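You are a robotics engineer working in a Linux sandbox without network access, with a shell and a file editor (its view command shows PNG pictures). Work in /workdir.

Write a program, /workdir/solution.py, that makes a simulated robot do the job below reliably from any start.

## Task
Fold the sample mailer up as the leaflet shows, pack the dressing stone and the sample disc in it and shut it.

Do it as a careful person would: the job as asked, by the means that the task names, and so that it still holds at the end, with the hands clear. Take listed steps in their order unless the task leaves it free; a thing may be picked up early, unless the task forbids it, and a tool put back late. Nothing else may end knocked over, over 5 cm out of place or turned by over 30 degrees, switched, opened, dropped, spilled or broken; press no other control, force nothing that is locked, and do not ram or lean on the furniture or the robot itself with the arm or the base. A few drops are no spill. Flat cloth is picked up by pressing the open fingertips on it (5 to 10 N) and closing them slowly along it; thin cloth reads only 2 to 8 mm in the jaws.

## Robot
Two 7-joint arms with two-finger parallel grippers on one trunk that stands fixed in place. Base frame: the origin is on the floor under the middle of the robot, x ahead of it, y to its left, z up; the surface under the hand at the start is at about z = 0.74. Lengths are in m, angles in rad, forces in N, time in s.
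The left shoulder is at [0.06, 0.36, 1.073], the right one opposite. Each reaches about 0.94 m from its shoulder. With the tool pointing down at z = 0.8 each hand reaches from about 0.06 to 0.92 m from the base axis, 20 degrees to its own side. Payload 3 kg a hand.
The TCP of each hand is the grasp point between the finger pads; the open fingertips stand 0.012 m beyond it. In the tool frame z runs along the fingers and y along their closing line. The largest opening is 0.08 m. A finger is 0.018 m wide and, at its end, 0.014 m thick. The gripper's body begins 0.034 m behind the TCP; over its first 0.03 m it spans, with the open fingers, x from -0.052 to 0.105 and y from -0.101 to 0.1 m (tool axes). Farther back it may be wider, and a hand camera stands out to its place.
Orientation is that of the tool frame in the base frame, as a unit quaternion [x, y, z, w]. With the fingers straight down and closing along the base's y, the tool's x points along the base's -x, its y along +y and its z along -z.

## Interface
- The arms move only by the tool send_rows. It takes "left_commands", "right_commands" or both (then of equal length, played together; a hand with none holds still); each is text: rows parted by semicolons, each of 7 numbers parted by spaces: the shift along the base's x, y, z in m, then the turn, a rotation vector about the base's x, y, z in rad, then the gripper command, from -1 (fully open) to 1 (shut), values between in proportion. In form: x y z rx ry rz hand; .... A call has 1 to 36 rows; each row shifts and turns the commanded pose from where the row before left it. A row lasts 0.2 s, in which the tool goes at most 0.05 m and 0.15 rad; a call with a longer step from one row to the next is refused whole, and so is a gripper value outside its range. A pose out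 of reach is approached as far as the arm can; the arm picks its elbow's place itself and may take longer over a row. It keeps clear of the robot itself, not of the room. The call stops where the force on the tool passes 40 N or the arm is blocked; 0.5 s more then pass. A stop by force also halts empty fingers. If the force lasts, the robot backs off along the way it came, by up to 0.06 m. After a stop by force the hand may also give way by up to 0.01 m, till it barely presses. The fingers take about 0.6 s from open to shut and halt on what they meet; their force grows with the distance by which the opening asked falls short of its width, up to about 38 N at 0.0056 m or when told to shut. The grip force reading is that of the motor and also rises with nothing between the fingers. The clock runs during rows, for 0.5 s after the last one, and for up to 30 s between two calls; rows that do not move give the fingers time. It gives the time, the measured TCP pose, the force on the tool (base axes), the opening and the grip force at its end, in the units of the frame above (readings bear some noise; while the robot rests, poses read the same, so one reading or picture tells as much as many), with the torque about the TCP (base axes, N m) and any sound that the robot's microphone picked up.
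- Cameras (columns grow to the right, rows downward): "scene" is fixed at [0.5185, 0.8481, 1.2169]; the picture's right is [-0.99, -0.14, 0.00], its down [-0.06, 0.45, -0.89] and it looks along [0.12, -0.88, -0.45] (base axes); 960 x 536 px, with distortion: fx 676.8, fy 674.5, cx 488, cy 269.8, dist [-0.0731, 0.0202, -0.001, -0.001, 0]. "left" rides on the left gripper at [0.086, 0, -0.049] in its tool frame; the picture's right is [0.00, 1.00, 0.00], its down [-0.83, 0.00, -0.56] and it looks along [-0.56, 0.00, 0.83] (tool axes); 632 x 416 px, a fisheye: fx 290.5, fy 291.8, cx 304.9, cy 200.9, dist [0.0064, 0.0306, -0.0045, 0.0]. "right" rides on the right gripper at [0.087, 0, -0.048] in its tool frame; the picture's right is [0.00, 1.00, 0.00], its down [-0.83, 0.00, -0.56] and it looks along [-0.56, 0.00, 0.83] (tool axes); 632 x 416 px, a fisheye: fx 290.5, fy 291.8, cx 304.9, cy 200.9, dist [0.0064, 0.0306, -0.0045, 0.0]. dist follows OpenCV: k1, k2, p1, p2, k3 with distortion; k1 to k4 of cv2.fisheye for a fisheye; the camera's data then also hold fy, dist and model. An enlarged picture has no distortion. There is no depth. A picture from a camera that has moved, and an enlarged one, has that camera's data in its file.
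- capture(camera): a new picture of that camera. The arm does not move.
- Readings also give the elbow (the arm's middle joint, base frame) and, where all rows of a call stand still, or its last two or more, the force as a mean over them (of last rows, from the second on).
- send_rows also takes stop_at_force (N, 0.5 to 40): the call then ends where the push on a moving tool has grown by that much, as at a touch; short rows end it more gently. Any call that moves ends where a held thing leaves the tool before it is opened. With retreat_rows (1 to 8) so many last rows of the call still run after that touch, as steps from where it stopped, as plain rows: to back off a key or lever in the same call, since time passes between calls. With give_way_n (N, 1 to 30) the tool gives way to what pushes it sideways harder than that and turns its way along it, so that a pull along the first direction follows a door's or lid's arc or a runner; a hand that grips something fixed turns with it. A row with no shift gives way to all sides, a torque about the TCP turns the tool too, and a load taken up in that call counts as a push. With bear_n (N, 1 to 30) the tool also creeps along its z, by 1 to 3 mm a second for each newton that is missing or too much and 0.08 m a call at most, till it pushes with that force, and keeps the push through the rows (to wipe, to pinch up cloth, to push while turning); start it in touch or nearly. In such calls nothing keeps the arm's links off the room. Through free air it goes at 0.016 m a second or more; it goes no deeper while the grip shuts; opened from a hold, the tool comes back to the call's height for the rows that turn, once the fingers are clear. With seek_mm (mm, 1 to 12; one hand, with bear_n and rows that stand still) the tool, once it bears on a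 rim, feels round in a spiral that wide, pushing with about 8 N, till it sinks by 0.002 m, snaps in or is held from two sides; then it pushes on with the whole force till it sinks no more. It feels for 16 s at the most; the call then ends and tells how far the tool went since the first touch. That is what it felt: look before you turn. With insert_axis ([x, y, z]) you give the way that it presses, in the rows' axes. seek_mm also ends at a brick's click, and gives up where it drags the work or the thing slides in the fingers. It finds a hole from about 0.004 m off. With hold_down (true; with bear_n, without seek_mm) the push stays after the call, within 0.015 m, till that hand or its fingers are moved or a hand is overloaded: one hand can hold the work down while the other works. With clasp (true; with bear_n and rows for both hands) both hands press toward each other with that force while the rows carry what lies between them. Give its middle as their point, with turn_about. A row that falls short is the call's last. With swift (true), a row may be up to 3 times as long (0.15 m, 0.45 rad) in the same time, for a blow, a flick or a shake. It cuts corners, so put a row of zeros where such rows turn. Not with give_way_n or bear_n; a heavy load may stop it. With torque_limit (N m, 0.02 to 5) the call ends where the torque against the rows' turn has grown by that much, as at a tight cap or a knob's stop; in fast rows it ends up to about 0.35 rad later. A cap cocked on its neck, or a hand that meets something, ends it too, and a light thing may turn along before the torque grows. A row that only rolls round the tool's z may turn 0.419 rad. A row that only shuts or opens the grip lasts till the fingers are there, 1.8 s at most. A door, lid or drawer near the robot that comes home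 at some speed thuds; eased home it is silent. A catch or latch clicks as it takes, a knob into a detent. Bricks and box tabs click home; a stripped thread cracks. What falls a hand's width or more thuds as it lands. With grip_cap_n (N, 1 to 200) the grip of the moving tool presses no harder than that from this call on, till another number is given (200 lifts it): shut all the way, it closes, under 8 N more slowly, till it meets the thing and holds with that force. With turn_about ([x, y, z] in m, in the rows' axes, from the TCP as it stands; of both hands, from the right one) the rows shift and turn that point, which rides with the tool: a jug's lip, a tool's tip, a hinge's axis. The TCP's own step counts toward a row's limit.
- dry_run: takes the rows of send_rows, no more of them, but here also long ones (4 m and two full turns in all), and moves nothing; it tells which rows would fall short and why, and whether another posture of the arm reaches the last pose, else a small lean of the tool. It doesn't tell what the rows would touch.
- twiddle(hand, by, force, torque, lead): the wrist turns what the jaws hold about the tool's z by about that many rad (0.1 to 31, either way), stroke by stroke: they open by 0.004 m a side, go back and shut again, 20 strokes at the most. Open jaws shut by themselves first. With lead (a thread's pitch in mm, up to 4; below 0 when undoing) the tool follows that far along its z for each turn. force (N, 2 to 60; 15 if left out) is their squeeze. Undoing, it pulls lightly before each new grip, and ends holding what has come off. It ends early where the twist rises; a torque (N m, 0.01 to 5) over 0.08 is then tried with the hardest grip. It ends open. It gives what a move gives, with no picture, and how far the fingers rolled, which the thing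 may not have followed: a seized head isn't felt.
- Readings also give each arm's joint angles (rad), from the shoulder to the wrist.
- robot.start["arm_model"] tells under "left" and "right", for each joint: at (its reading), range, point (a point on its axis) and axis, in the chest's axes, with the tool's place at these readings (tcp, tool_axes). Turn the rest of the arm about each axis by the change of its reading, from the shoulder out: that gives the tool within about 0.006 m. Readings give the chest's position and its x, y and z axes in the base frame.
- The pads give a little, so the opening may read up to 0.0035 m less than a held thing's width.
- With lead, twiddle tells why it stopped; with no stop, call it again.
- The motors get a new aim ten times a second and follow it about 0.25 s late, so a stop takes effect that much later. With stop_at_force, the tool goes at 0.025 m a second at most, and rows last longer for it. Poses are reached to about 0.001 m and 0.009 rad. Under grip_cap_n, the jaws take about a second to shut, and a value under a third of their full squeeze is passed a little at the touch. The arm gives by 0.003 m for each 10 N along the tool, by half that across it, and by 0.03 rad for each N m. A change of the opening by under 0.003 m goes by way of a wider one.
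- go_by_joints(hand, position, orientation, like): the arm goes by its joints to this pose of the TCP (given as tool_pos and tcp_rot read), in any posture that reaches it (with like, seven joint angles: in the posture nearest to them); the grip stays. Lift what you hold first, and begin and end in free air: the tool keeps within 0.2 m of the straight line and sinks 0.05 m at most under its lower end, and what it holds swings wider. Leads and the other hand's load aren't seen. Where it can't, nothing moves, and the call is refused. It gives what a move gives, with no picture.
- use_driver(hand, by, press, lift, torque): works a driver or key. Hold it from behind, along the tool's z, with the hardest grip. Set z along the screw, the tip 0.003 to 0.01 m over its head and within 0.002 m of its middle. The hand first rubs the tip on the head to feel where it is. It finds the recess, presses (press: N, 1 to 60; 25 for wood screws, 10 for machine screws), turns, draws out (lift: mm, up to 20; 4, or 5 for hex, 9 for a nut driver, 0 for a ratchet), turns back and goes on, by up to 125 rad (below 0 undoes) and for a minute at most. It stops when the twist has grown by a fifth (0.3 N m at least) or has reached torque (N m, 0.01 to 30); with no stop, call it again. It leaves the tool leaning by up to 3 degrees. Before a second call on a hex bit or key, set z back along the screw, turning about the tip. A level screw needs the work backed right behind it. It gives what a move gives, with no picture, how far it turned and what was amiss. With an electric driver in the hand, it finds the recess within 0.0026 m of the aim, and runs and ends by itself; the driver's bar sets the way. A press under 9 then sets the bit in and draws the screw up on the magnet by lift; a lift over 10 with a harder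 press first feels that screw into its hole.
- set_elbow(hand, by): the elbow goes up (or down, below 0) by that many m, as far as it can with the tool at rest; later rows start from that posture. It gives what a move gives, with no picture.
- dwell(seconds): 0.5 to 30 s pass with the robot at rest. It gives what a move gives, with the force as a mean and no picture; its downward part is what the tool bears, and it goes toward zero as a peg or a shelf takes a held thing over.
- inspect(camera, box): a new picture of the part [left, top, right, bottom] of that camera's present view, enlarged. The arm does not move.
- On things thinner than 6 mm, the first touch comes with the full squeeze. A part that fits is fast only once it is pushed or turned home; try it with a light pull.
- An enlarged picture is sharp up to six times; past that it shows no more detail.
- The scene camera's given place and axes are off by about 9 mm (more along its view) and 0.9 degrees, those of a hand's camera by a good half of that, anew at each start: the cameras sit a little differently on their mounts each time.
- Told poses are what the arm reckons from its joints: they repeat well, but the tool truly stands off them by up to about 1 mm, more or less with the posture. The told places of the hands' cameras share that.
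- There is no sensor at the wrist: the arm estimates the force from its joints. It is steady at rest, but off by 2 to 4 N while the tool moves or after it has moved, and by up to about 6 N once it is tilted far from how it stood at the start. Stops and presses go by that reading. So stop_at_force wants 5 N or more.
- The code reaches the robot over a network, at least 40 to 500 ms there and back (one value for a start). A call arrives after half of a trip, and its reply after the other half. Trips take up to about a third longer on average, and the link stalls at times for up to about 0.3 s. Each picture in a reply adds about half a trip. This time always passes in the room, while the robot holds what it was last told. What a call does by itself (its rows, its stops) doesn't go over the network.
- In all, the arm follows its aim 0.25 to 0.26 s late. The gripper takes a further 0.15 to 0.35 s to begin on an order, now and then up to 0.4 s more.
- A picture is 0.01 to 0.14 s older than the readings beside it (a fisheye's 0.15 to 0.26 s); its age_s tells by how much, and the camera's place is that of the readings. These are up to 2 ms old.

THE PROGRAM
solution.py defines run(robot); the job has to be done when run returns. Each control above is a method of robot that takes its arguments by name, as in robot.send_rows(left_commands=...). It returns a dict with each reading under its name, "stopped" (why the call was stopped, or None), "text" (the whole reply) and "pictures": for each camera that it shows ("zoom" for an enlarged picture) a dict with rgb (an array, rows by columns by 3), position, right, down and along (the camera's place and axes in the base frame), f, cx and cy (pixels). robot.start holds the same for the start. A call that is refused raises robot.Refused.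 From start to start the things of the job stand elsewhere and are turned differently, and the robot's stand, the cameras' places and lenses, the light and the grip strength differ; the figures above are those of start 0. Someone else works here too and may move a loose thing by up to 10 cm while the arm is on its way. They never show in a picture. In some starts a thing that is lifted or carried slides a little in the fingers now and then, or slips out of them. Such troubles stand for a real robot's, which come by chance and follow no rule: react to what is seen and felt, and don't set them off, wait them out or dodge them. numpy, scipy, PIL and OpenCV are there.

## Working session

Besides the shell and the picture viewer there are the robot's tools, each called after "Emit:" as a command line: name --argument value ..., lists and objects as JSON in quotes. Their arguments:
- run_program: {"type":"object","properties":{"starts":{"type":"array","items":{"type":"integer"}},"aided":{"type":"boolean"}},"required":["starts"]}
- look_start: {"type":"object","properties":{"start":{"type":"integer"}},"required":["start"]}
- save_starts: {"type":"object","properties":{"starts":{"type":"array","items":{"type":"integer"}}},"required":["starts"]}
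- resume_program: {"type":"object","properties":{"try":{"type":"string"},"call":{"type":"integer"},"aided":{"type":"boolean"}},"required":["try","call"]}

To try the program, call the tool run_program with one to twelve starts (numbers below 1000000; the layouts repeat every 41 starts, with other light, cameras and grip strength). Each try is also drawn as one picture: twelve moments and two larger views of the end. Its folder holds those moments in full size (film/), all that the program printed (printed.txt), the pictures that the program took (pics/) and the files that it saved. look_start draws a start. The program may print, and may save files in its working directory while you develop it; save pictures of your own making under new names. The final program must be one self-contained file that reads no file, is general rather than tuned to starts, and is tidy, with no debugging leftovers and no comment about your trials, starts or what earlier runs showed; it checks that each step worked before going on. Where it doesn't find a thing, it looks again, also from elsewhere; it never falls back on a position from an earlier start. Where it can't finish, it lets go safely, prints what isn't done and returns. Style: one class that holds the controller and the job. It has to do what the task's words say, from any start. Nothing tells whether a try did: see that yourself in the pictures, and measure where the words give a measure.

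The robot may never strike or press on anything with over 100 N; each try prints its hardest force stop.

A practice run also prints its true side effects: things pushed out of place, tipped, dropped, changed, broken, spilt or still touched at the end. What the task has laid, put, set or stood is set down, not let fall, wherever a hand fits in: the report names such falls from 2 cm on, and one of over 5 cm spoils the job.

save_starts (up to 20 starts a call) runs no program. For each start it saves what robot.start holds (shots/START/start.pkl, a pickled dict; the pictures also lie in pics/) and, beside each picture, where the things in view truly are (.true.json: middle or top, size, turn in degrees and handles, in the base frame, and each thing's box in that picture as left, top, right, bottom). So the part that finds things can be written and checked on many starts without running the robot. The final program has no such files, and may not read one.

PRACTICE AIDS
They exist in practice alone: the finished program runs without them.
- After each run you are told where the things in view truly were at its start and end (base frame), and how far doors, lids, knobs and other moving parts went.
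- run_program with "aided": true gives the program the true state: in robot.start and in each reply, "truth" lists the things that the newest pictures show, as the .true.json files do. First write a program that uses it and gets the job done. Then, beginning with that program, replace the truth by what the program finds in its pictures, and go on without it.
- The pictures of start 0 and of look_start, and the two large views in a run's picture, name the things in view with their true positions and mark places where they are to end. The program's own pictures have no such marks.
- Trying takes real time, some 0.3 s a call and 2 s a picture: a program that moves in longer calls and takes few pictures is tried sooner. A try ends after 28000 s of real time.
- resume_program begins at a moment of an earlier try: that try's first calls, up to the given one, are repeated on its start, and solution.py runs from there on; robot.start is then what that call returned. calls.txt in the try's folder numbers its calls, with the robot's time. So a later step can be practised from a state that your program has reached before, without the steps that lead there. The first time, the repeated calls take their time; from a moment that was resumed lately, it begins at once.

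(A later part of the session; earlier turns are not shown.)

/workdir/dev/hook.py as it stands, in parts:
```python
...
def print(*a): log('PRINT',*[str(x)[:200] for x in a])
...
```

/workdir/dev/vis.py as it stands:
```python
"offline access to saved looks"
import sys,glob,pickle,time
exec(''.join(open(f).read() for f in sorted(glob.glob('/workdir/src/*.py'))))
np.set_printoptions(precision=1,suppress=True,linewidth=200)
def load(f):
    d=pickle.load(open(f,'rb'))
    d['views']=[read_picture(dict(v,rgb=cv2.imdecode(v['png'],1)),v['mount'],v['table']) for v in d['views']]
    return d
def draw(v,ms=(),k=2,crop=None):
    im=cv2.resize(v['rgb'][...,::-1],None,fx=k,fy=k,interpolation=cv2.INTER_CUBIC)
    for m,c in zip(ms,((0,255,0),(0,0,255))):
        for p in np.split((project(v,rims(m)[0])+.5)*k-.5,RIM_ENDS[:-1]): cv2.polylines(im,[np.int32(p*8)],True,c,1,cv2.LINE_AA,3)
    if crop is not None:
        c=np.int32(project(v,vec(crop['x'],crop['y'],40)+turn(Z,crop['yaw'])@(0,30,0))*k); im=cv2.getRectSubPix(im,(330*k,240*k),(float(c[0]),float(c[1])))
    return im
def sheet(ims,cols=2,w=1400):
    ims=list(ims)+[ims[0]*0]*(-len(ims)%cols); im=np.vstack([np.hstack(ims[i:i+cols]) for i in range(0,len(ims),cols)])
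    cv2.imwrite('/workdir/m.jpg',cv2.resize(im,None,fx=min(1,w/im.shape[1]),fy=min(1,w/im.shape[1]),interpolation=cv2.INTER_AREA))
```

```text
truly, parts that move: sample mailer left front ear turns from 90 (shut) to 0 (open) degrees: -0 at the start, -0 to -0 on the way, -0 at the end; sample mailer front wall turns from 90 (shut) to 0 (open) degrees: 0 at the start, 0 to 0 on the way, 0 at the end; sample mailer left outer wall turns from 90 (shut) to 0 (open) degrees: -0 at the start, -0 to -0 on the way, -0 at the end; sample mailer left wall top turns from 90 (shut) to 0 (open) degrees: 0 at the start, 0 to 0 on the way, 0 at the end; sample mailer left inner wall turns from 90 (shut) to 0 (open) degrees: 0 at the start, 0 to 0 on the way, 0 at the end; sample mailer right front ear turns from 90 (shut) to 0 (open) degrees: -0 at the start, -0 to -0 on the way, -0 at the end; sample mailer left back ear turns from 90 (shut) to 0 (open) degrees: 0 at the start, 0 to 0 on the way, 0 at the end; sample mailer back wall turns from 90 (shut) to 0 (open) degrees: -0 at the start, -0 to -0 on the way, -0 at the end

start 60: the program ran to its end; ended at 734 s after 311 calls; force stops 3, the hardest at 43 N; side effects: sample box left side is still touched; sample box front is still touched; sample box lid is still touched; picture: runs/057_start60/film.png
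truly, at the start (base frame, m): sample mailer middle [0.555, -0.22, 0.741], turned -47.0 degrees; dressing stone middle [0.439, -0.415, 0.748], turned -147.0 degrees; sample mailer inside top [0.558, -0.217, 0.743], turned -47.0 degrees; sample disc middle [0.483, 0.14, 0.748], turned 67.0 degrees; sample mailer left lid wing middle [0.608, -0.029, 0.741], turned to 0.0 degrees (shut 90.0, open 0.0); sample mailer left back ear middle [0.539, -0.08, 0.741], turned to 0.0 degrees (shut 90.0, open 0.0); sample mailer left wall top middle [0.448, -0.104, 0.741], turned to 0.0 degrees (shut 90.0, open 0.0); sample mailer left outer wall middle [0.471, -0.129, 0.741], turned to -0.0 degrees (shut 90.0, open 0.0); sample mailer left inner wall middle [0.426, -0.08, 0.741], turned to 0.0 degrees (shut 90.0, open 0.0); sample mailer lid middle [0.678, -0.106, 0.741], turned to -0.0 degrees (shut 90.0, open 0.0); sample mailer back wall middle [0.618, -0.162, 0.741], turned to -0.0 degrees (shut 90.0, open 0.0); sample mailer tuck flap middle [0.736, -0.052, 0.741], turned to -0.0 degrees (shut 90.0, open 0.0); sample mailer right front ear middle [0.572, -0.36, 0.741], turned to -0.0 degrees (shut 90.0, open 0.0); sample mailer left front ear middle [0.417, -0.193, 0.741], turned to -0.0 degrees (shut 90.0, open 0.0); sample mailer front wall middle [0.494, -0.277, 0.741], turned to 0.0 degrees (shut 90.0, open 0.0); sample mailer right wall top middle [0.663, -0.336, 0.741], turned to 0.0 degrees (shut 90.0, open 0.0)
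truly, at the end (base frame, m): sample mailer middle [0.581, -0.097, 0.742], turned -82.0 degrees; dressing stone middle [0.437, -0.459, 0.748], turned -146.0 degrees; sample mailer inside top [0.585, -0.097, 0.743], turned -82.0 degrees; sample disc middle [0.484, 0.461, 0.748], turned 67.0 degrees; sample mailer front wall middle [0.528, -0.105, 0.772], turned to 91.2 degrees (shut 90.0, open 0.0); sample mailer back wall middle [0.638, -0.089, 0.772], turned to 83.3 degrees (shut 90.0, open 0.0); sample mailer right inner wall middle [0.593, -0.183, 0.773], turned to 94.8 degrees (shut 90.0, open 0.0); sample mailer right wall top middle [0.593, -0.187, 0.803], turned to 84.5 degrees (shut 90.0, open 0.0); sample mailer left wall top middle [0.568, -0.008, 0.803], turned to 87.2 degrees (shut 90.0, open 0.0); sample mailer right outer wall middle [0.594, -0.19, 0.772], turned to 89.6 degrees (shut 90.0, open 0.0); sample mailer left outer wall middle [0.568, -0.005, 0.772], turned to 89.6 degrees (shut 90.0, open 0.0); sample mailer right back ear middle [0.627, -0.182, 0.773], turned to 89.5 degrees (shut 90.0, open 0.0); sample mailer left back ear middle [0.602, -0.003, 0.773], turned to 89.9 degrees (shut 90.0, open 0.0); sample mailer tuck flap middle [0.753, -0.073, 0.839], turned to 64.0 degrees (shut 90.0, open 0.0); sample mailer lid middle [0.693, -0.081, 0.808], turned to -77.1 degrees (shut 90.0, open 0.0); sample mailer right lid wing middle [0.708, -0.185, 0.808], turned to 0.1 degrees (shut 90.0, open 0.0)
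truly, parts that move: sample mailer left lid wing turns from 90 (shut) to 0 (open) degrees: 0 at the start, 0 to 1.4 on the way, 1 at the end; sample mailer left back ear turns from 90 (shut) to 0 (open) degrees: 0 at the start, -33 to 159.9 on the way, 89.9 at the end; sample mailer left wall top turns from 90 (shut) to 0 (open) degrees: 0 at the start, -0.4 to 98.3 on the way, 87.2 at the end; sample mailer left outer wall turns from 90 (shut) to 0 (open) degrees: -0 at the start, -0.8 to 90.5 on the way, 89.6 at the end; sample mailer left inner wall turns from 90 (shut) to 0 (open) degrees: 0 at the start, 0 to 110.4 on the way, 92.1 at the end; sample mailer lid turns from 90 (shut) to 0 (open) degrees: -0 at the start, -104.9 to 2.8 on the way, -77.1 at the end; sample mailer back wall turns from 90 (shut) to 0 (open) degrees: -0 at the start, -0 to 149.4 on the way, 83.3 at the end; sample mailer tuck flap turns from 90 (shut) to 0 (open) degrees: -0 at the start, -0.3 to 111.2 on the way, 64 at the end

start 62: the program ran to its end; ended at 707 s after 308 calls; force stops 3, the hardest at 50 N; side effects: sample box left side is still touched; sample box front is still touched; sample box lid is still touched; picture: runs/057_start62/film.png
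truly, at the start (base frame, m): sample mailer middle [0.638, -0.05, 0.741], turned 144.0 degrees; dressing stone middle [0.651, -0.39, 0.748], turned -148.0 degrees; sample mailer inside top [0.636, -0.054, 0.743], turned 144.0 degrees; sample disc middle [0.721, 0.269, 0.748], turned 34.0 degrees; sample mailer tuck flap middle [0.493, -0.25, 0.741], turned to -0.0 degrees (shut 90.0, open 0.0); sample mailer lid middle [0.539, -0.186, 0.741], turned to -0.0 degrees (shut 90.0, open 0.0); sample mailer left lid wing middle [0.624, -0.248, 0.741], turned to 0.0 degrees (shut 90.0, open 0.0); sample mailer right front ear middle [0.595, 0.084, 0.741], turned to -0.0 degrees (shut 90.0, open 0.0); sample mailer right lid wing middle [0.455, -0.125, 0.741], turned to 0.0 degrees (shut 90.0, open 0.0); sample mailer back wall middle [0.588, -0.119, 0.741], turned to -0.0 degrees (shut 90.0, open 0.0); sample mailer right wall top middle [0.511, 0.043, 0.741], turned to -0.0 degrees (shut 90.0, open 0.0); sample mailer right outer wall middle [0.538, 0.023, 0.741], turned to -0.0 degrees (shut 90.0, open 0.0); sample mailer left back ear middle [0.681, -0.185, 0.741], turned to 0.0 degrees (shut 90.0, open 0.0); sample mailer right inner wall middle [0.484, 0.062, 0.741], turned to -0.0 degrees (shut 90.0, open 0.0); sample mailer front wall middle [0.688, 0.018, 0.741], turned to 0.0 degrees (shut 90.0, open 0.0); sample mailer right back ear middle [0.497, -0.051, 0.741], turned to 0.0 degrees (shut 90.0, open 0.0)
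truly, at the end (base frame, m): sample mailer middle [0.616, -0.018, 0.742], turned -86.0 degrees; dressing stone middle [0.649, -0.462, 0.748], turned -147.0 degrees; sample mailer inside top [0.62, -0.017, 0.743], turned -86.0 degrees; sample disc middle [0.677, 0.459, 0.748], turned 34.0 degrees; sample mailer front wall middle [0.563, -0.021, 0.772], turned to 91.3 degrees (shut 90.0, open 0.0); sample mailer back wall middle [0.673, -0.014, 0.772], turned to 83.4 degrees (shut 90.0, open 0.0); sample mailer right inner wall middle [0.621, -0.104, 0.773], turned to 95.3 degrees (shut 90.0, open 0.0); sample mailer right wall top middle [0.622, -0.108, 0.803], turned to 84.0 degrees (shut 90.0, open 0.0); sample mailer right outer wall middle [0.622, -0.111, 0.772], turned to 89.6 degrees (shut 90.0, open 0.0); sample mailer left wall top middle [0.61, 0.072, 0.803], turned to 84.6 degrees (shut 90.0, open 0.0); sample mailer left outer wall middle [0.61, 0.076, 0.772], turned to 89.6 degrees (shut 90.0, open 0.0); sample mailer right back ear middle [0.655, -0.105, 0.773], turned to 89.6 degrees (shut 90.0, open 0.0); sample mailer left back ear middle [0.644, 0.074, 0.773], turned to 89.6 degrees (shut 90.0, open 0.0); sample mailer lid middle [0.728, -0.01, 0.813], turned to -70.7 degrees (shut 90.0, open 0.0); sample mailer tuck flap middle [0.785, -0.007, 0.851], turned to 64.4 degrees (shut 90.0, open 0.0); sample mailer right lid wing middle [0.735, -0.115, 0.813], turned to 0.1 degrees (shut 90.0, open 0.0)
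truly, parts that move: sample mailer tuck flap turns from 90 (shut) to 0 (open) degrees: -0 at the start, -2.7 to 111.4 on the way, 64.4 at the end; sample mailer lid turns from 90 (shut) to 0 (open) degrees: -0 at the start, -104.4 to 2.8 on the way, -70.7 at the end; sample mailer left lid wing turns from 90 (shut) to 0 (open) degrees: 0 at the start, 0 to 1.4 on the way, 1 at the end; sample mailer right front ear turns from 90 (shut) to 0 (open) degrees: -0 at the start, -24 to 159.2 on the way, 89.5 at the end; sample mailer right lid wing turns from 90 (shut) to 0 (open) degrees: 0 at the start, 0 to 0.1 on the way, 0.1 at the end; sample mailer back wall turns from 90 (shut) to 0 (open) degrees: -0 at the start, -0 to 148.1 on the way, 83.4 at the end; sample mailer right wall top turns from 90 (shut) to 0 (open) degrees: -0 at the start, -0.1 to 97.9 on the way, 84 at the end; sample mailer right outer wall turns from 90 (shut) to 0 (open) degrees: -0 at the start, -0.2 to 90.5 on the way, 89.6 at the end

start 64: the program ran to its end; ended at 915 s after 438 calls; force stops 0; side effects: none; picture: runs/057_start64/film.png
truly, at the start (base frame, m): sample mailer middle [0.503, -0.196, 0.741], turned 6.0 degrees; dressing stone middle [0.552, -0.452, 0.748], turned 147.0 degrees; sample mailer inside top [0.503, -0.192, 0.743], turned 6.0 degrees; sample disc middle [0.61, 0.074, 0.748], turned -94.0 degrees; sample mailer lid middle [0.485, -0.029, 0.741], turned to -0.0 degrees (shut 90.0, open 0.0); sample mailer tuck flap middle [0.476, 0.049, 0.741], turned to -0.0 degrees (shut 90.0, open 0.0); sample mailer right lid wing middle [0.589, -0.018, 0.741], turned to 0.0 degrees (shut 90.0, open 0.0); sample mailer back wall middle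 [0.494, -0.112, 0.741], turned to -0.0 degrees (shut 90.0, open 0.0); sample mailer right back ear middle [0.607, -0.101, 0.741], turned to 0.0 degrees (shut 90.0, open 0.0); sample mailer left lid wing middle [0.381, -0.04, 0.741], turned to 0.0 degrees (shut 90.0, open 0.0); sample mailer left front ear middle [0.399, -0.291, 0.741], turned to -0.0 degrees (shut 90.0, open 0.0); sample mailer left back ear middle [0.381, -0.126, 0.741], turned to 0.0 degrees (shut 90.0, open 0.0); sample mailer front wall middle [0.512, -0.279, 0.741], turned to 0.0 degrees (shut 90.0, open 0.0); sample mailer right outer wall middle [0.626, -0.182, 0.741], turned to -0.0 degrees (shut 90.0, open 0.0); sample mailer left outer wall middle [0.38, -0.209, 0.741], turned to -0.0 degrees (shut 90.0, open 0.0); sample mailer right wall top middle [0.66, -0.178, 0.741], turned to 0.0 degrees (shut 90.0, open 0.0)
truly, at the end (base frame, m): sample mailer left wall top middle [0.456, 0.094, 0.803], turned to 84.2 degrees (shut 90.0, open 0.0); sample mailer right wall top middle [0.448, -0.087, 0.803], turned to 81.3 degrees (shut 90.0, open 0.0); sample mailer left outer wall middle [0.456, 0.097, 0.772], turned to 89.6 degrees (shut 90.0, open 0.0); sample mailer right outer wall middle [0.448, -0.09, 0.772], turned to 89.6 degrees (shut 90.0, open 0.0); sample mailer left lid wing middle [0.456, 0.083, 0.779], turned to 94.8 degrees (shut 90.0, open 0.0); sample mailer left inner wall middle [0.456, 0.09, 0.773], turned to 95.1 degrees (shut 90.0, open 0.0); sample mailer right lid wing middle [0.449, -0.077, 0.779], turned to 94.3 degrees (shut 90.0, open 0.0); sample mailer right inner wall middle [0.448, -0.083, 0.774], turned to 98.0 degrees (shut 90.0, open 0.0); sample mailer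 lid middle [0.453, 0.003, 0.802], turned to 89.9 degrees (shut 90.0, open 0.0); sample mailer tuck flap middle [0.401, 0.006, 0.774], turned to 89.7 degrees (shut 90.0, open 0.0); sample mailer front wall middle [0.398, 0.006, 0.772], turned to 89.6 degrees (shut 90.0, open 0.0); sample mailer back wall middle [0.505, 0.001, 0.772], turned to 90.8 degrees (shut 90.0, open 0.0)
truly, parts that move: sample mailer lid turns from 90 (shut) to 0 (open) degrees: -0 at the start, -108.2 to 89.9 on the way, 89.9 at the end; sample mailer tuck flap turns from 90 (shut) to 0 (open) degrees: -0 at the start, -0 to 111 on the way, 89.7 at the end; sample mailer right lid wing turns from 90 (shut) to 0 (open) degrees: 0 at the start, 0 to 160.9 on the way, 94.3 at the end; sample mailer back wall turns from 90 (shut) to 0 (open) degrees: -0 at the start, -0 to 150 on the way, 90.8 at the end; sample mailer right back ear turns from 90 (shut) to 0 (open) degrees: 0 at the start, -35.8 to 160.2 on the way, 89.5 at the end; sample mailer left lid wing turns from 90 (shut) to 0 (open) degrees: 0 at the start, 0 to 162.1 on the way, 94.8 at the end; sample mailer left front ear turns from 90 (shut) to 0 (open) degrees: -0 at the start, -26.6 to 159.5 on the way, 89.5 at the end; sample mailer left back ear turns from 90 (shut) to 0 (open) degrees: 0 at the start, -35.8 to 160.7 on the way, 89.5 at the end

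start 71: the program ran to its end; ended at 906 s after 386 calls; force stops 0; side effects: none; picture: runs/057_start71/film.png
truly, at the start (base frame, m): sample mailer middle [0.707, -0.086, 0.741], turned 116.0 degrees; dressing stone middle [0.596, -0.483, 0.748], turned 141.0 degrees; sample mailer inside top [0.703, -0.087, 0.743], turned 116.0 degrees; sample disc middle [0.521, 0.086, 0.748], turned -42.0 degrees; sample mailer right inner wall middle [0.622, 0.086, 0.741], turned to 0.0 degrees (shut 90.0, open 0.0); sample mailer right wall top middle [0.637, 0.056, 0.741], turned to 0.0 degrees (shut 90.0, open 0.0); sample mailer right back ear middle [0.582, -0.02, 0.741], turned to 0.0 degrees (shut 90.0, open 0.0); sample mailer right outer wall middle [0.652, 0.026, 0.741], turned to -0.0 degrees (shut 90.0, open 0.0); sample mailer right lid wing middle [0.51, -0.066, 0.741], turned to 0.0 degrees (shut 90.0, open 0.0); sample mailer right front ear middle [0.731, 0.053, 0.741], turned to -0.0 degrees (shut 90.0, open 0.0); sample mailer back wall middle [0.631, -0.123, 0.741], turned to -0.0 degrees (shut 90.0, open 0.0); sample mailer lid middle [0.557, -0.16, 0.741], turned to -0.0 degrees (shut 90.0, open 0.0); sample mailer front wall middle [0.782, -0.048, 0.741], turned to 0.0 degrees (shut 90.0, open 0.0); sample mailer tuck flap middle [0.486, -0.195, 0.741], turned to -0.0 degrees (shut 90.0, open 0.0)
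truly, at the end (base frame, m): sample mailer right wall top middle [0.575, -0.092, 0.803], turned to 82.2 degrees (shut 90.0, open 0.0); sample mailer left wall top middle [0.576, 0.089, 0.803], turned to 83.3 degrees (shut 90.0, open 0.0); sample mailer right outer wall middle [0.575, -0.095, 0.772], turned to 89.6 degrees (shut 90.0, open 0.0); sample mailer left outer wall middle [0.576, 0.092, 0.772], turned to 89.6 degrees (shut 90.0, open 0.0); sample mailer right inner wall middle [0.575, -0.088, 0.773], turned to 97.1 degrees (shut 90.0, open 0.0); sample mailer lid middle [0.576, -0.002, 0.802], turned to 90.0 degrees (shut 90.0, open 0.0); sample mailer front wall middle [0.521, -0.001, 0.772], turned to 89.4 degrees (shut 90.0, open 0.0)
truly, parts that move: sample mailer right inner wall turns from 90 (shut) to 0 (open) degrees: 0 at the start, 0 to 110.6 on the way, 97.1 at the end; sample mailer right wall top turns from 90 (shut) to 0 (open) degrees: 0 at the start, -0.4 to 97.7 on the way, 82.2 at the end; sample mailer right back ear turns from 90 (shut) to 0 (open) degrees: 0 at the start, -29.6 to 159.4 on the way, 89.5 at the end; sample mailer right outer wall turns from 90 (shut) to 0 (open) degrees: -0 at the start, -0.7 to 90.5 on the way, 89.6 at the end; sample mailer right lid wing turns from 90 (shut) to 0 (open) degrees: 0 at the start, 0 to 162.1 on the way, 95.2 at the end; sample mailer right front ear turns from 90 (shut) to 0 (open) degrees: -0 at the start, -25.4 to 159.4 on the way, 89.5 at the end; sample mailer back wall turns from 90 (shut) to 0 (open) degrees: -0 at the start, -0 to 148.6 on the way, 90.9 at the end; sample mailer lid turns from 90 (shut) to 0 (open) degrees: -0 at the start, -107.2 to 90 on the way, 90 at the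 end

start 76: the program ran to its end; ended at 894 s after 383 calls; force stops 0; side effects: none; picture: runs/057_start76/film.png
truly, at the start (base frame, m): sample mailer middle [0.613, -0.131, 0.741], turned -43.0 degrees; dressing stone middle [0.6, -0.474, 0.748], turned 94.0 degrees; sample mailer inside top [0.616, -0.129, 0.743], turned -43.0 degrees; sample disc middle [0.61, 0.292, 0.748], turned -60.0 degrees; sample mailer left inner wall middle [0.474, 0.0, 0.741], turned to 0.0 degrees (shut 90.0, open 0.0); sample mailer left wall top middle [0.498, -0.023, 0.741], turned to 0.0 degrees (shut 90.0, open 0.0); sample mailer left outer wall middle [0.523, -0.046, 0.741], turned to -0.0 degrees (shut 90.0, open 0.0); sample mailer left back ear middle [0.587, 0.007, 0.741], turned to 0.0 degrees (shut 90.0, open 0.0); sample mailer left lid wing middle [0.652, 0.062, 0.741], turned to 0.0 degrees (shut 90.0, open 0.0); sample mailer left front ear middle [0.473, -0.114, 0.741], turned to -0.0 degrees (shut 90.0, open 0.0); sample mailer right front ear middle [0.638, -0.27, 0.741], turned to -0.0 degrees (shut 90.0, open 0.0); sample mailer front wall middle [0.555, -0.193, 0.741], turned to 0.0 degrees (shut 90.0, open 0.0); sample mailer back wall middle [0.671, -0.07, 0.741], turned to -0.0 degrees (shut 90.0, open 0.0); sample mailer lid middle [0.728, -0.01, 0.741], turned to -0.0 degrees (shut 90.0, open 0.0); sample mailer right outer wall middle [0.703, -0.217, 0.741], turned to -0.0 degrees (shut 90.0, open 0.0); sample mailer right wall top middle [0.727, -0.24, 0.741], turned to 0.0 degrees (shut 90.0, open 0.0)
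truly, at the end (base frame, m): sample mailer left wall top middle [0.567, 0.093, 0.803], turned to 81.2 degrees (shut 90.0, open 0.0); sample mailer right wall top middle [0.564, -0.088, 0.803], turned to 81.0 degrees (shut 90.0, open 0.0); sample mailer left outer wall middle [0.567, 0.096, 0.772], turned to 89.6 degrees (shut 90.0, open 0.0); sample mailer right outer wall middle [0.564, -0.091, 0.772], turned to 89.6 degrees (shut 90.0, open 0.0); sample mailer left lid wing middle [0.567, 0.082, 0.779], turned to 96.5 degrees (shut 90.0, open 0.0); sample mailer right inner wall middle [0.564, -0.084, 0.774], turned to 98.2 degrees (shut 90.0, open 0.0); sample mailer lid middle [0.566, 0.003, 0.801], turned to 90.2 degrees (shut 90.0, open 0.0); sample mailer tuck flap middle [0.514, 0.003, 0.773], turned to 89.4 degrees (shut 90.0, open 0.0); sample mailer front wall middle [0.511, 0.003, 0.772], turned to 89.3 degrees (shut 90.0, open 0.0)
truly, parts that move: sample mailer left inner wall turns from 90 (shut) to 0 (open) degrees: 0 at the start, 0 to 108.2 on the way, 98 at the end; sample mailer left wall top turns from 90 (shut) to 0 (open) degrees: 0 at the start, -0.3 to 98.3 on the way, 81.2 at the end; sample mailer left outer wall turns from 90 (shut) to 0 (open) degrees: -0 at the start, -0.7 to 90.5 on the way, 89.6 at the end; sample mailer left back ear turns from 90 (shut) to 0 (open) degrees: 0 at the start, -31 to 157.3 on the way, 89.5 at the end; sample mailer left lid wing turns from 90 (shut) to 0 (open) degrees: 0 at the start, 0 to 164.7 on the way, 96.5 at the end; sample mailer left front ear turns from 90 (shut) to 0 (open) degrees: -0 at the start, -22.2 to 160.8 on the way, 89.5 at the end; sample mailer right front ear turns from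 90 (shut) to 0 (open) degrees: -0 at the start, -22.2 to 158.8 on the way, 89.5 at the end; sample mailer front wall turns from 90 (shut) to 0 (open) degrees: 0 at the start, -3 to 146.1 on the way, 89.3 at the end

start 79: the program ran to its end; ended at 932 s after 394 calls; force stops 0; side effects: none; picture: runs/057_start79/film.png
truly, at the start (base frame, m): sample mailer middle [0.618, 0.157, 0.741], turned -121.0 degrees; dressing stone middle [0.512, -0.169, 0.748], turned -120.0 degrees; sample mailer inside top [0.621, 0.155, 0.743], turned -121.0 degrees; sample disc middle [0.587, 0.377, 0.748], turned -72.0 degrees; sample mailer right inner wall middle [0.519, -0.007, 0.741], turned to 0.0 degrees (shut 90.0, open 0.0); sample mailer right wall top middle [0.536, 0.022, 0.741], turned to 0.0 degrees (shut 90.0, open 0.0); sample mailer right outer wall middle [0.554, 0.051, 0.741], turned to -0.0 degrees (shut 90.0, open 0.0); sample mailer right back ear middle [0.63, 0.017, 0.741], turned to 0.0 degrees (shut 90.0, open 0.0); sample mailer right front ear middle [0.488, 0.103, 0.741], turned to -0.0 degrees (shut 90.0, open 0.0); sample mailer right lid wing middle [0.707, -0.019, 0.741], turned to 0.0 degrees (shut 90.0, open 0.0); sample mailer left front ear middle [0.605, 0.297, 0.741], turned to -0.0 degrees (shut 90.0, open 0.0); sample mailer front wall middle [0.546, 0.2, 0.741], turned to 0.0 degrees (shut 90.0, open 0.0); sample mailer back wall middle [0.69, 0.113, 0.741], turned to -0.0 degrees (shut 90.0, open 0.0); sample mailer lid middle [0.761, 0.07, 0.741], turned to -0.0 degrees (shut 90.0, open 0.0); sample mailer left outer wall middle [0.682, 0.263, 0.741], turned to -0.0 degrees (shut 90.0, open 0.0); sample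 mailer tuck flap middle [0.829, 0.029, 0.741], turned to -0.0 degrees (shut 90.0, open 0.0)
truly, at the end (base frame, m): sample mailer left wall top middle [0.568, 0.09, 0.803], turned to 81.0 degrees (shut 90.0, open 0.0); sample mailer right wall top middle [0.567, -0.09, 0.803], turned to 80.8 degrees (shut 90.0, open 0.0); sample mailer left outer wall middle [0.568, 0.093, 0.772], turned to 89.6 degrees (shut 90.0, open 0.0); sample mailer right outer wall middle [0.567, -0.094, 0.772], turned to 89.6 degrees (shut 90.0, open 0.0); sample mailer left lid wing middle [0.568, 0.08, 0.78], turned to 95.3 degrees (shut 90.0, open 0.0); sample mailer right inner wall middle [0.567, -0.087, 0.774], turned to 98.4 degrees (shut 90.0, open 0.0); sample mailer lid middle [0.568, 0.0, 0.802], turned to 89.5 degrees (shut 90.0, open 0.0); sample mailer tuck flap middle [0.516, 0.0, 0.774], turned to 90.1 degrees (shut 90.0, open 0.0); sample mailer front wall middle [0.513, 0.0, 0.772], turned to 89.3 degrees (shut 90.0, open 0.0)
truly, parts that move: sample mailer right inner wall turns from 90 (shut) to 0 (open) degrees: 0 at the start, 0 to 110.3 on the way, 98.4 at the end; sample mailer right wall top turns from 90 (shut) to 0 (open) degrees: 0 at the start, -0.3 to 97.8 on the way, 80.8 at the end; sample mailer right outer wall turns from 90 (shut) to 0 (open) degrees: -0 at the start, -0.6 to 90.6 on the way, 89.6 at the end; sample mailer right back ear turns from 90 (shut) to 0 (open) degrees: 0 at the start, -32.4 to 161.4 on the way, 89.5 at the end; sample mailer right front ear turns from 90 (shut) to 0 (open) degrees: -0 at the start, -23.7 to 159.7 on the way, 89.5 at the end; sample mailer right lid wing turns from 90 (shut) to 0 (open) degrees: 0 at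 the start, 0 to 161.4 on the way, 94.8 at the end; sample mailer left front ear turns from 90 (shut) to 0 (open) degrees: -0 at the start, -23.7 to 159.4 on the way, 89.5 at the end; sample mailer front wall turns from 90 (shut) to 0 (open) degrees: 0 at the start, -1.9 to 146.7 on the way, 89.3 at the end
```

```bash
cd /workdir; for d in runs/057_*; do echo "== $d $(grep -c . $d/log.txt) steps: $(grep STEP $d/log.txt | cut -c6-7 | tr '\n' ' ')"; grep -E "PRINT|TEXT|OFF|LOWELB" $d/log.txt | grep -v "heard: click" | cut -c1-220; done
```

```text
== runs/057_start41 54 steps: 00 00 00 00 
PRINT Setback: the blank was not seen in one place from all sides
PRINT Setback: the blank was not seen in one place from all sides
PRINT Setback: the blank was not seen in one place from all sides
== runs/057_start43 336 steps: 00 01 02 03 04 05 06 07 08 09 10 11 12 13 14 15 16 17 18 
#246 act.roll_side.grip t=539 Ri=100 d=[0.2 2.1] 0.1 |l e=[0.7 1.5 3.4] F=[-3  2  9] lw=2.9 OFF right [ 534.8  -87.7   27.  -180.3    0.     0.    12.6] [ 0.7 -2.7  4.6 -0.  -0.3  0.2] [-0.166, 0.684, 0.625, 2.149, -0.79
PRINT The mailer is folded, packed and shut.
== runs/057_start44 382 steps: 00 01 01 02 03 04 05 06 07 08 09 10 11 12 13 14 14 15 16 17 18 
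#36 act.park.set_down t=50 d=[-0.3 -0.3] 0.1 TEXT ['stopped in row 3 (left hand): the held thing left the tool; the commanded pose is now the measured one']
PRINT Setback: stopped in row 3 (left hand): the held thing left the tool; the commanded pose is now the measured one
#232 act.roll_side.grip t=472 Li=103 Lt=76 d=[ 0.8 -0.1] -0.2 rw=2.7 OFF left [470.   89.9  27.  180.1   0.    0.   12.6] [ 0.9  1.7  5.  -0.2 -0.3 -0.2] [-1.695, -0.649, 2.393, 2.32, 0.965, 0.517, -0.091]
#325 act.pack t=633 d=[0.6 0.3] 0.4 TEXT ['stopped in row 19 (left hand): the held thing left the tool; the commanded pose is now the measured one']
PRINT Setback: stopped in row 19 (left hand): the held thing left the tool; the commanded pose is now the measured one
PRINT The mailer is folded, packed and shut.
== runs/057_start49 331 steps: 00 01 02 03 04 05 06 07 08 09 10 11 12 13 14 15 16 17 18 
#66 act.crease_walls.tip_floor t=111 back=77 Ro=2 front=8 d=[-2.9  2.6] -0.4 tilt77 |l e=[0. 0. 0.] F=[ 1 -1  9] TEXT ['left hand out of reach, approached as far as the arm can: row 33 (row 33: the arm would meet the oth
#241 act.roll_side.grip t=510 d=[-1.4  1.7] -0.1 |l e=[-0.1  1.2  3.3] F=[0 1 9] lw=2.9 OFF right [ 502.7  -89.7   27.  -179.7    0.     0.    12.6] [ 0.7 -0.7  5.2 -0.  -0.5  0.3] [-0.087, 0.6, 0.553, 2.253, -0.738, 0.4
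PRINT The mailer is folded, packed and shut.
== runs/057_start50 328 steps: 00 01 02 03 04 05 06 07 08 09 10 11 12 13 14 15 16 17 18 
#232 act.roll_side.grip t=505 Rt=70 d=[-0.7  0.7] 0.0 |l e=[0.9 0.4 3.5] F=[-1  0  9] lw=2.9 OFF right [ 535.2  -88.2   27.  -178.9    0.     0.    12.6] [ 0.7 -1.7  4.7 -0.  -0.3  0.1] [-0.18, 0.691, 0.637, 2.147, -0.81
#234 act.roll_side.grip t=507 Rt=74 d=[-0.6  1.1] -0.1 |l e=[0.8 0.4 3.6] F=[-4 -5 22] lw=3.0 rw=9.1 OFF right [ 535.2  -88.2   25.  -178.9    0.     0.     0. ] [ 0.9 -1.5  6.6 -0.  -0.5 -0. ] [-0.178, 0.693, 0.635, 2.1
#235 act.roll_side.grip t=509 Ri=102 Rt=77 d=[-0.7  0.8] -0.0 lw=2.9 OFF right [ 535.2  -88.2   25.  -178.9    0.     0.    12.6] [ 0.5 -1.3  6.3 -0.  -0.5  0.1] [-0.173, 0.689, 0.632, 2.147, -0.813, 0.552, 1.052]
PRINT The mailer is folded, packed and shut.
== runs/057_start52 96 steps: 00 01 01 01 01 
PRINT Setback: the stone was not where it had been seen
PRINT Setback: the stone was not where it had been seen
PRINT Setback: the stone was not where it had been seen
== runs/057_start60 280 steps: 00 01 02 03 04 05 06 07 08 09 10 11 11 12 
#210 act.roll_side.grip t=514 Lt=70 d=[-0.3  1.1] 0.2 |r e=[-0.1  0.7  3.1] F=[ 2 -3  9] rw=2.8 OFF left [523.1  85.6  27.  179.2   0.    0.   12.6] [ 0.5  2.   5.   0.  -0.2 -0.1] [-1.78, -0.745, 2.379, 2.162, 0.948, 0.
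#213 act.roll_side.grip t=519 Lt=76 Li=103 d=[-0.2  1.2] 0.2 |r e=[-0.   0.7  3.1] F=[ 1 -2  8] rw=2.8 OFF left [523.1  85.6  25.  179.2   0.    0.   12.6] [ 1.2  2.   6.7 -0.1 -0.5  0.2] [-1.782, -0.745, 2.381, 2.164, 0
#247 act.roll_side.grip t=590 d=[-1.1  2.3] -0.1 lw=2.8 rw=9.0 TEXT ['stopped in row 1 (right hand): the force on the tool passed its limit at 40 N (the readings are from after the stop); the commanded pose is now the me
PRINT Setback: stopped in row 1 (right hand): the force on the tool passed its limit at 40 N (the readings are from after the stop); the commanded pose is now the measured one
#272 act.roll_side.grip t=638 Rt=75 Ri=104 d=[-1.3  1.4] 0.2 |l e=[-1.   0.7  3.5] F=[ 1  2 12] lw=2.8 OFF right [ 519.3  -90.    27.  -180.8    0.     0.    12.6] [ 0.6 -0.9  4.7  0.1 -0.3  0.1] [1.33, 0.714, -0.724, 2.
#289 act.open_lid t=679 lid=-83 tuck=83 d=[1.  1.3] 0.0 |l e=[-0.1  0.4  6.2] F=[ 1  0 20] lw=2.8 rw=2.8 TEXT ['right hand out of reach, approached as far as the arm can: row 6 (row 6: joint 1 at its end (1 is at the sho
PRINT Setback: a pose was out of reach
#292 withdraw t=683 lid=-65 tuck=65 d=[1.1 1.4] -0.0 |l e=[-0.   0.4  6.1] F=[ 1  1 17] lw=2.8 TEXT ['right hand out of reach, approached as far as the arm can: row 3 (row 3: joint 1 at its end (1 is at the shoulder); sh
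#296 check.look.view_from.fly t=689 OFF left [477.3 134.2 308.1 125.   -8.   11.5  80. ] [  18.5  -45.  -127.1  -35.5    8.4   30.6] [-0.588, 0.204, 1.042, 2.445, 1.108, 0.55, -2.124] TEXT ['right hand out of reach, appr
PRINT Setback: a pose was out of reach
#297 withdraw t=697 d=[1.  1.8] 0.3 rw=26.6 OFF left [491.8  99.  208.6 125.   -8.   11.5  80. ] [  18.5  -44.8 -126.1  -35.6    8.5   30.9] [-0.372, 0.637, 0.899, 2.311, 1.033, 0.237, -2.224]
#298 withdraw t=700 d=[1.  1.8] 0.3 rw=26.6 OFF left [495.8  89.2 181.  125.   -8.   11.5  80. ] [  19.   -45.1 -126.   -35.7    8.5   30.7] [-0.325, 0.74, 0.869, 2.257, 1.018, 0.182, -2.253]
#299 withdraw t=702 d=[1.1 1.7] 0.4 rw=26.6 OFF left [488.9  99.1 249.5 125.   -8.   11.5  80. ] [  19.3  -45.  -126.1  -35.6    8.5   30.7] [-0.396, 0.49, 0.929, 2.349, 1.047, 0.328, -2.152]
#300 withdraw t=704 d=[1.1 1.7] 0.4 OFF left [488.9  99.1 249.5 125.   -8.   11.5  80. ] [  19.4  -45.3 -126.1  -35.7    8.5   30.7] [-0.396, 0.49, 0.929, 2.347, 1.047, 0.328, -2.152]
#301 withdraw t=705 d=[1.1 1.7] 0.4 OFF left [488.9  99.1 249.5 125.   -8.   11.5  80. ] [  19.4  -45.2 -126.2  -35.6    8.5   30.7] [-0.396, 0.49, 0.929, 2.347, 1.047, 0.328, -2.152] TEXT ['right hand out of reach, appr
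#302 check.look.view_from.fly t=706 OFF left [477.3 134.2 308.1 125.   -8.   11.5  80. ] [  30.2  -80.2 -144.3  -35.6    8.4   30.8] [-0.442, 0.351, 0.97, 2.37, 1.047, 0.428, -2.075] TEXT ['right hand out of reach, appro
PRINT Setback: a pose was out of reach
#303 withdraw t=714 d=[1.  1.7] 0.3 OFF left [496.7  82.6 215.3 125.   -8.   11.5  80. ] [  31.   -80.5 -143.7  -35.7    8.5   30.7] [-0.215, 0.731, 0.836, 2.18, 0.96, 0.19, -2.119]
#304 withdraw t=719 front=91 d=[10.8  7.8] 2.1 TEXT ['stopped in row 17 (left hand): the force on the tool passed its limit at 43 N (the readings are from after the stop); the commanded pose is now the measured one']
#306 withdraw t=722 d=[11.1  7.8] 2.1 TEXT ['right hand out of reach, approached as far as the arm can: row 2 (row 2: joint 1 at its end (1 is at the shoulder); short by 0.007 m and 0.0 rad)']
#307 rest.fly t=723 OFF left [450. 330. 300. 135.   0.   0.  80.] [  87.6 -344.4 -214.2  -45.5   -0.4   40.6] [-0.134, 0.691, 0.787, 2.147, 0.913, 0.202, -2.014] TEXT ['right hand out of reach, approached as far as the a
PRINT Setback: a pose was out of reach
#309 withdraw t=732 d=[95.6 34.9] 8.9 TEXT ['stopped in row 2 (left hand): the force on the tool passed its limit at 40 N (the readings are from after the stop); the commanded pose is now the measured one']
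#311 withdraw t=734 d=[95.6 35. ] 9.0 TEXT ['right hand out of reach, approached as far as the arm can: row 1 (row 1: joint 1 at its end (1 is at the shoulder); short by 0.01 m and 0.0 rad)']
PRINT Not done: lay the lid back; pack the stone; pack the disc; fold the left wing in; fold the right wing in; raise the lid; shut the lid
== runs/057_start62 277 steps: 00 01 02 03 04 05 06 07 08 09 10 11 11 12 
#209 act.roll_side.grip t=502 Lt=76 Li=103 d=[0.9 1.7] -0.3 |r e=[0.8 1.2 3.1] F=[1 3 8] rw=2.9 OFF left [567.7  86.8  27.  180.3   0.    0.   12.6] [ 0.9  1.2  5.  -0.3 -0.3 -0.1] [0.737, 0.614, -0.225, 2.084, 0.279, 0.
#243 act.roll_side t=571 d=[1.4 1.8] 0.0 lw=2.9 TEXT ['stopped in row 2 (right hand): the held thing left the tool; the commanded pose is now the measured one']
PRINT Setback: stopped in row 2 (right hand): the held thing left the tool; the commanded pose is now the measured one
#290 act.open_lid.let_go t=667 d=[1.9 1.9] -0.5 |l e=[-0.9  1.4  6.2] F=[ 2 -2 14] lw=2.9 TEXT ['right hand out of reach, approached as far as the arm can: row 3 (row 3: the arm is stretched; short by 0.022 m and 0.0 rad
PRINT Setback: a pose was out of reach
#292 withdraw t=669 d=[1.9 1.8] -0.5 |l e=[-0.9  1.4  6.1] F=[ 2 -2 14] lw=2.9 TEXT ['right hand out of reach, approached as far as the arm can: row 2 (row 2: the arm is stretched; short by 0.012 m and 0.0 rad)']
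#296 check.look.view_from.fly t=675 OFF left [524.4 136.5 308.1 125.   -8.   11.5  80. ] [  16.   -45.  -164.3  -34.     7.3   30.4] [0.681, 0.297, -0.293, 2.281, 1.353, 0.759, -2.269] TEXT ['right hand out of reach, app
PRINT Setback: a pose was out of reach
#298 withdraw t=685 lid=-63 d=[-6.6  6.5] 0.7 |l e=[0. 0. 0.] F=[ 1 -4  6] rw=39.6 TEXT ['stopped in row 6 (left hand): the force on the tool passed its limit at 50 N (the readings are from after the stop); the commanded
#300 withdraw t=688 d=[-6.6  6.7] 0.5 TEXT ['right hand out of reach, approached as far as the arm can: row 2 (row 2: the arm is stretched; short by 0.012 m and 0.0 rad)']
#301 check.look.view_from.fly t=689 OFF left [524.4 136.5 308.1 125.   -8.   11.5  80. ] [  30.   -74.6 -221.1  -33.9    6.7   28.8] [0.698, 0.482, -0.253, 2.159, 1.471, 0.712, -2.335] TEXT ['right hand out of reach, app
PRINT Setback: a pose was out of reach
#302 withdraw t=694 d=[-4.3  8.5] 0.9 TEXT ['stopped in row 22 (left hand): the force on the tool passed its limit at 45 N (the readings are from after the stop); the commanded pose is now the measured one']
#304 withdraw t=696 d=[-4.4  8.5] 0.8 TEXT ['right hand out of reach, approached as far as the arm can: row 1 (row 1: the arm is stretched; short by 0.006 m and 0.0 rad)']
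#305 rest.fly t=698 OFF left [450. 330. 300. 135.   0.   0.  80.] [ 115.  -282.7 -214.5  -43.5   -1.5   39. ] [0.707, 0.515, -0.239, 2.107, 1.44, 0.686, -2.276] TEXT ['right hand out of reach, approached as far as the ar
PRINT Setback: a pose was out of reach
#306 withdraw t=705 d=[18.3 21. ] 2.2 TEXT ['stopped in row 34 (left hand): the force on the tool passed its limit at 40 N (the readings are from after the stop); the commanded pose is now the measured one']
#308 withdraw t=707 d=[18.4 20.9] 2.2 TEXT ['right hand out of reach, approached as far as the arm can: row 1 (row 1: the arm is stretched; short by 0.004 m and 0.0 rad)']
PRINT Not done: lay the lid back; pack the stone; pack the disc; fold the left wing in; fold the right wing in; raise the lid; shut the lid
== runs/057_start64 366 steps: 00 01 02 03 04 05 06 07 08 09 10 11 12 13 13 14 14 15 16 17 18 
#198 act.roll_side.grip t=446 Lt=76 Li=103 d=[-0.1  0. ] -0.2 |r e=[0.5 0.8 3.2] F=[-2  0  7] rw=2.8 OFF left [417.6  87.6  27.  180.2   0.    0.   12.6] [ 0.4  2.7  4.8 -0.2 -0.5 -0. ] [-1.585, -0.572, 2.396, 2.452, 1.0
#263 act.pack t=574 d=[ 1.4 -0.6] 0.1 lw=2.8 TEXT ['stopped in row 27 (right hand): the held thing left the tool; the commanded pose is now the measured one']
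PRINT Setback: stopped in row 27 (right hand): the held thing left the tool; the commanded pose is now the measured one
#318 act.pack t=663 d=[-0.1 -0.7] 0.0 TEXT ['stopped in row 8 (left hand): the held thing left the tool; the commanded pose is now the measured one']
PRINT Setback: stopped in row 8 (left hand): the held thing left the tool; the commanded pose is now the measured one
PRINT The mailer is folded, packed and shut.
== runs/057_start71 322 steps: 00 01 02 03 04 05 06 07 08 09 10 11 12 13 14 15 16 17 18 
#199 act.roll_side.grip t=491 Lt=76 Li=103 d=[-0.1 -0.7] 0.2 |r e=[-0.4  0.6  3.2] F=[1 2 9] rw=2.7 OFF left [545.2  86.1  27.  179.8   0.    0.   12.6] [ 1.4  1.7  5.6 -0.2 -0.3  0. ] [0.949, 0.614, -0.396, 2.142, 0.506
PRINT The mailer is folded, packed and shut.
== runs/057_start76 319 steps: 00 01 02 03 04 05 06 07 08 09 10 11 12 13 14 15 16 17 18 
PRINT The mailer is folded, packed and shut.
== runs/057_start79 329 steps: 00 01 02 03 04 05 06 07 08 09 10 11 12 13 14 15 16 17 18 
PRINT The mailer is folded, packed and shut.
```

```bash
cd /workdir && grep -E "^#(289|296) " runs/057_start60/log.txt | cut -c1-600; grep -E "^#(290|296|301) " runs/057_start62/log.txt | cut -c1-600; grep -E "^ *(296|301)\b" runs/057_start62/calls.txt | cut -c1-300; grep -E "^#66 " runs/057_start49/log.txt | cut -c1-500; echo; grep -E " r \[" runs/057_start60/joints.txt | awk -F'[# ]' '$2>=225 && $2<=290' | grep -v grip | sed -E 's/(act|check)\.//; s/ +/ /g' | cut -c1-130
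```

```text
#289 act.open_lid t=679 lid=-83 tuck=83 d=[1.  1.3] 0.0 |l e=[-0.1  0.4  6.2] F=[ 1  0 20] lw=2.8 rw=2.8 TEXT ['right hand out of reach, approached as far as the arm can: row 6 (row 6: joint 1 at its end (1 is at the shoulder); short by 0.008 m and 0.017 rad)']
#296 check.look.view_from.fly t=689 OFF left [477.3 134.2 308.1 125.   -8.   11.5  80. ] [  18.5  -45.  -127.1  -35.5    8.4   30.6] [-0.588, 0.204, 1.042, 2.445, 1.108, 0.55, -2.124] TEXT ['right hand out of reach, approached as far as the arm can: row 2 (row 2: joint 1 at its end (1 is at the shoulder); short by 0.04 m and 0.0 rad)']
#290 act.open_lid.let_go t=667 d=[1.9 1.9] -0.5 |l e=[-0.9  1.4  6.2] F=[ 2 -2 14] lw=2.9 TEXT ['right hand out of reach, approached as far as the arm can: row 3 (row 3: the arm is stretched; short by 0.022 m and 0.0 rad)']
#296 check.look.view_from.fly t=675 OFF left [524.4 136.5 308.1 125.   -8.   11.5  80. ] [  16.   -45.  -164.3  -34.     7.3   30.4] [0.681, 0.297, -0.293, 2.281, 1.353, 0.759, -2.269] TEXT ['right hand out of reach, approached as far as the arm can: row 1 (row 1: the arm is stretched; short by 0.02 m and 0.0 rad)']
#301 check.look.view_from.fly t=689 OFF left [524.4 136.5 308.1 125.   -8.   11.5  80. ] [  30.   -74.6 -221.1  -33.9    6.7   28.8] [0.698, 0.482, -0.253, 2.159, 1.471, 0.712, -2.335] TEXT ['right hand out of reach, approached as far as the arm can: row 1 (row 1: the arm is stretched; short by 0.022 m and 0.0 rad)']
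296 675.0 s send_rows
301 689.2 s send_rows
#66 act.crease_walls.tip_floor t=111 back=77 Ro=2 front=8 d=[-2.9  2.6] -0.4 tilt77 |l e=[0. 0. 0.] F=[ 1 -1  9] TEXT ['left hand out of reach, approached as far as the arm can: row 33 (row 33: the arm would meet the other arm; short by 0.005 m and 0.0 rad)']

#228 roll_side.hold_for.release r [494 -58 53 -91 0 -42 0] [ 1.3 0.7 -0.8 2.3 1.8 1. -2.5]
#230 roll_side.hold_for.release.let_go r [494 -92 105 -91 0 -42 40] [ 1.4 0.5 -1. 2.4 1.7 1. -2.4]
#232 roll_side.raise_side.reach_in.fly r [ 518 -283 41 -180 0 0 58] [ 0.6 0.4 -0.4 2.5 0.5 0.3 -0.2]
#233 roll_side.raise_side.reach_in r [ 518 -283 16 -180 0 0 58] [ 0.6 0.5 -0.3 2.4 0.6 0.3 -0.2]
#235 roll_side.raise_side r [ 518 -272 15 -180 0 0 58] [ 0.6 0.5 -0.3 2.4 0.5 0.3 -0.2]
#236 roll_side.raise_side.feel r [ 518 -264 15 -180 0 0 58] [ 0.6 0.5 -0.3 2.4 0.5 0.3 -0.2]
#237 roll_side.raise_side r [ 518 -263 15 -180 0 0 58] [ 0.6 0.5 -0.3 2.4 0.5 0.3 -0.2]
#239 roll_side.raise_side r [ 520 -138 96 -180 0 -20 58] [ 0.4 0.3 0.1 2.4 0.8 0.4 -0.3]
#240 roll_side r [ 520 -94 73 -180 0 -18 58] [ 0.4 0.4 0.1 2.3 0.8 0.4 -0.2]
#241 roll_side r [ 520 -93 64 -180 0 -10 58] [ 0.6 0.4 -0.1 2.3 0.5 0.4 0.1]
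#242 roll_side r [ 520 -90 32 -180 0 0 58] [ 0.8 0.5 -0.2 2.2 0.3 0.4 0.3]
#246 roll_side r [ 520 -90 27 -180 0 0 13] [ 0.8 0.5 -0.2 2.2 0.3 0.4 0.3]
#251 withdraw r [ 521 -92 32 -180 0 0 0] [ 0.8 0.5 -0.2 2.2 0.3 0.4 0.3]
#253 withdraw r [ 521 -92 102 -180 0 0 33] [ 0.9 0.4 -0.3 2.3 0.2 0.5 0.4]
#254 side_latched.look.view_from.fly r [ 479 -139 308 -125 -8 -11 80] [ 1. -0.3 -0.5 2.5 -0.1 0.7 -0.4]
#263 roll_side.reach_in.fly r [ 519 -118 121 -181 0 -35 70] [ 1. 0.3 -0.6 2.3 1.4 0.8 -0.7]
#264 roll_side.reach_in r [ 519 -87 76 -181 0 -35 70] [ 1. 0.5 -0.5 2.3 1.5 0.7 -0.8]
#265 roll_side r [ 520 -81 60 -181 0 0 36] [ 1.4 0.7 -0.8 2.2 0.9 0.6 -0. ]
#266 roll_side r [ 519 -90 32 -181 0 0 58] [ 1.3 0.7 -0.7 2.2 0.9 0.6 -0.1]
#270 roll_side r [ 519 -90 27 -181 0 0 13] [ 1.3 0.7 -0.7 2.2 0.9 0.6 -0.1]
#273 roll_side r [ 519 -90 25 -181 0 0 13] [ 1.3 0.7 -0.7 2.2 0.9 0.6 -0.1]
#274 roll_side r [ 519 -90 32 -181 0 0 13] [ 1.3 0.7 -0.7 2.2 0.9 0.6 -0.1]
#276 roll_side r [ 519 -90 92 -181 0 0 26] [ 1.4 0.6 -0.9 2.2 0.8 0.7 0. ]
#277 side_latched.look.view_from.fly r [ 479 -138 308 -125 -8 -11 80] [ 2.5 0.5 -2.1 2.5 0.8 0.9 -1. ]
#280 side_latched.look.view_from.fly r [ 602 -166 308 -80 2 -14 80] [ 2.4 -0.2 -2. 2. 0.1 1. -1.5]
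#284 open_lid.reach_in.fly r [610 -37 249 -91 1 0 64] [ 2.7 -0.7 -2. 1.8 -0.7 1.2 -0.6]
#285 open_lid.reach_in r [609 -37 199 -91 1 0 64] [ 2.8 -0.8 -2.1 1.8 -0.7 1.1 -0.6]
#287 open_lid r [705 -39 55 -91 0 0 0] [ 2.9 -1.4 -2. 1.3 -1.3 1.2 -0.6]
#289 open_lid r [715 -40 98 -91 5 0 0] [ 2.9 -1.6 -1.6 1.2 -1.6 1.6 -0.6]
#290 withdraw r [715 -40 98 -91 5 0 0] [ 2.9 -1.6 -1.6 1.2 -1.6 1.6 -0.6]
```

```bash
cd /workdir && grep -E "SPOT|LOOK|flat" runs/057_start52/log.txt | head -12 | cut -c1-330; cat > /tmp/t2.py <<'E'
exec(open('/workdir/dev/vis.py').read())
d=load('runs/057_start41/L01_survey.pkl'); print(d['truth'] and {k:d['truth'][k] for k in('x','y','yaw')})
V=d['views']; print([round(v['table'],2) for v in V],[v['mount'] for v in V[:2]])
ims=[np.hstack([cv2.resize(v['rgb'][...,::-1],None,fx=.55,fy=.55),cv2.resize(cv2.cvtColor(np.uint8(v['card']*127+128),cv2.COLOR_GRAY2BGR),None,fx=.55,fy=.55)]) for v in V]
sheet(ims)
E
python3 /tmp/t2.py; grep LOOK runs/057_start41/log.txt
```

```text
SPOT stone True [ 536. -386.   26.] ([0.536, -0.387, 0.748], -155.0)
SPOT disc True [770. 209.   0.] ([0.773, 0.209, 0.748], 150.0)
LOOK1 survey #16 [ 644.  -160.5  332.1] d=[-0.3 -0.5] -0.1
{'left': array([-5.9, -1.8, -1.8,  0.5,  0.2, -1. ]), 'right': array([ 3.3, -3.8,  0.3,  0.1, -0.1, -0.1])} {'flat': array([645.,   0.]), 'box': array([560.,   0.])} {'stone': array([ 536., -386.,   26.]), 'disc': array([770., 209.,   0.])} {'stone': ([0.536, -0.387, 0.748], -155.0), 'disc': ([0.773, 0.209, 0.748], 150.0)}
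SPOT stone False [ 536. -386.   26.] ([0.536, -0.387, 0.748], -155.0)
SPOT stone True [ 535. -386.   26.] ([0.536, -0.387, 0.748], -155.0)
SPOT stone False [ 535. -386.   26.] ([0.536, -0.387, 0.748], -155.0)
SPOT stone True [ 536. -386.   26.] ([0.536, -0.387, 0.748], -155.0)
SPOT stone False [ 536. -386.   26.] ([0.536, -0.387, 0.748], -155.0)
SPOT stone True [ 536. -386.   26.] ([0.536, -0.387, 0.748], -155.0)
SPOT stone False [ 536. -386.   26.] ([0.536, -0.387, 0.748], -155.0)
SPOT stone True [ 536. -386.   25.] ([0.536, -0.387, 0.748], -155.0)
{'x': np.float64(591.7161391125504), 'y': np.float64(83.37170171067154), 'yaw': np.float64(54.96476148874044)}
[np.float32(-0.25), np.float32(-0.23), np.float32(-0.25), np.float32(-0.23), np.float32(-0.25), np.float32(-0.23), np.float32(-0.25), np.float32(-0.23)] [array([ 1.4,  0. , 14.1, -0.2,  0.7,  0.1]), array([ 4. ,  8.5, 12.8,  0. ,  0.2,  0.1])]
LOOK1 survey #16 [592.9  83.1  55.1] d=[-0.4  1.1] -0.2
LOOK2 survey #36 [592.7  83.   55.1] d=[-0.2  1. ] -0.2
LOOK3 survey #56 [592.7  83.3  55.2] d=[-0.5  0.9] -0.2
```

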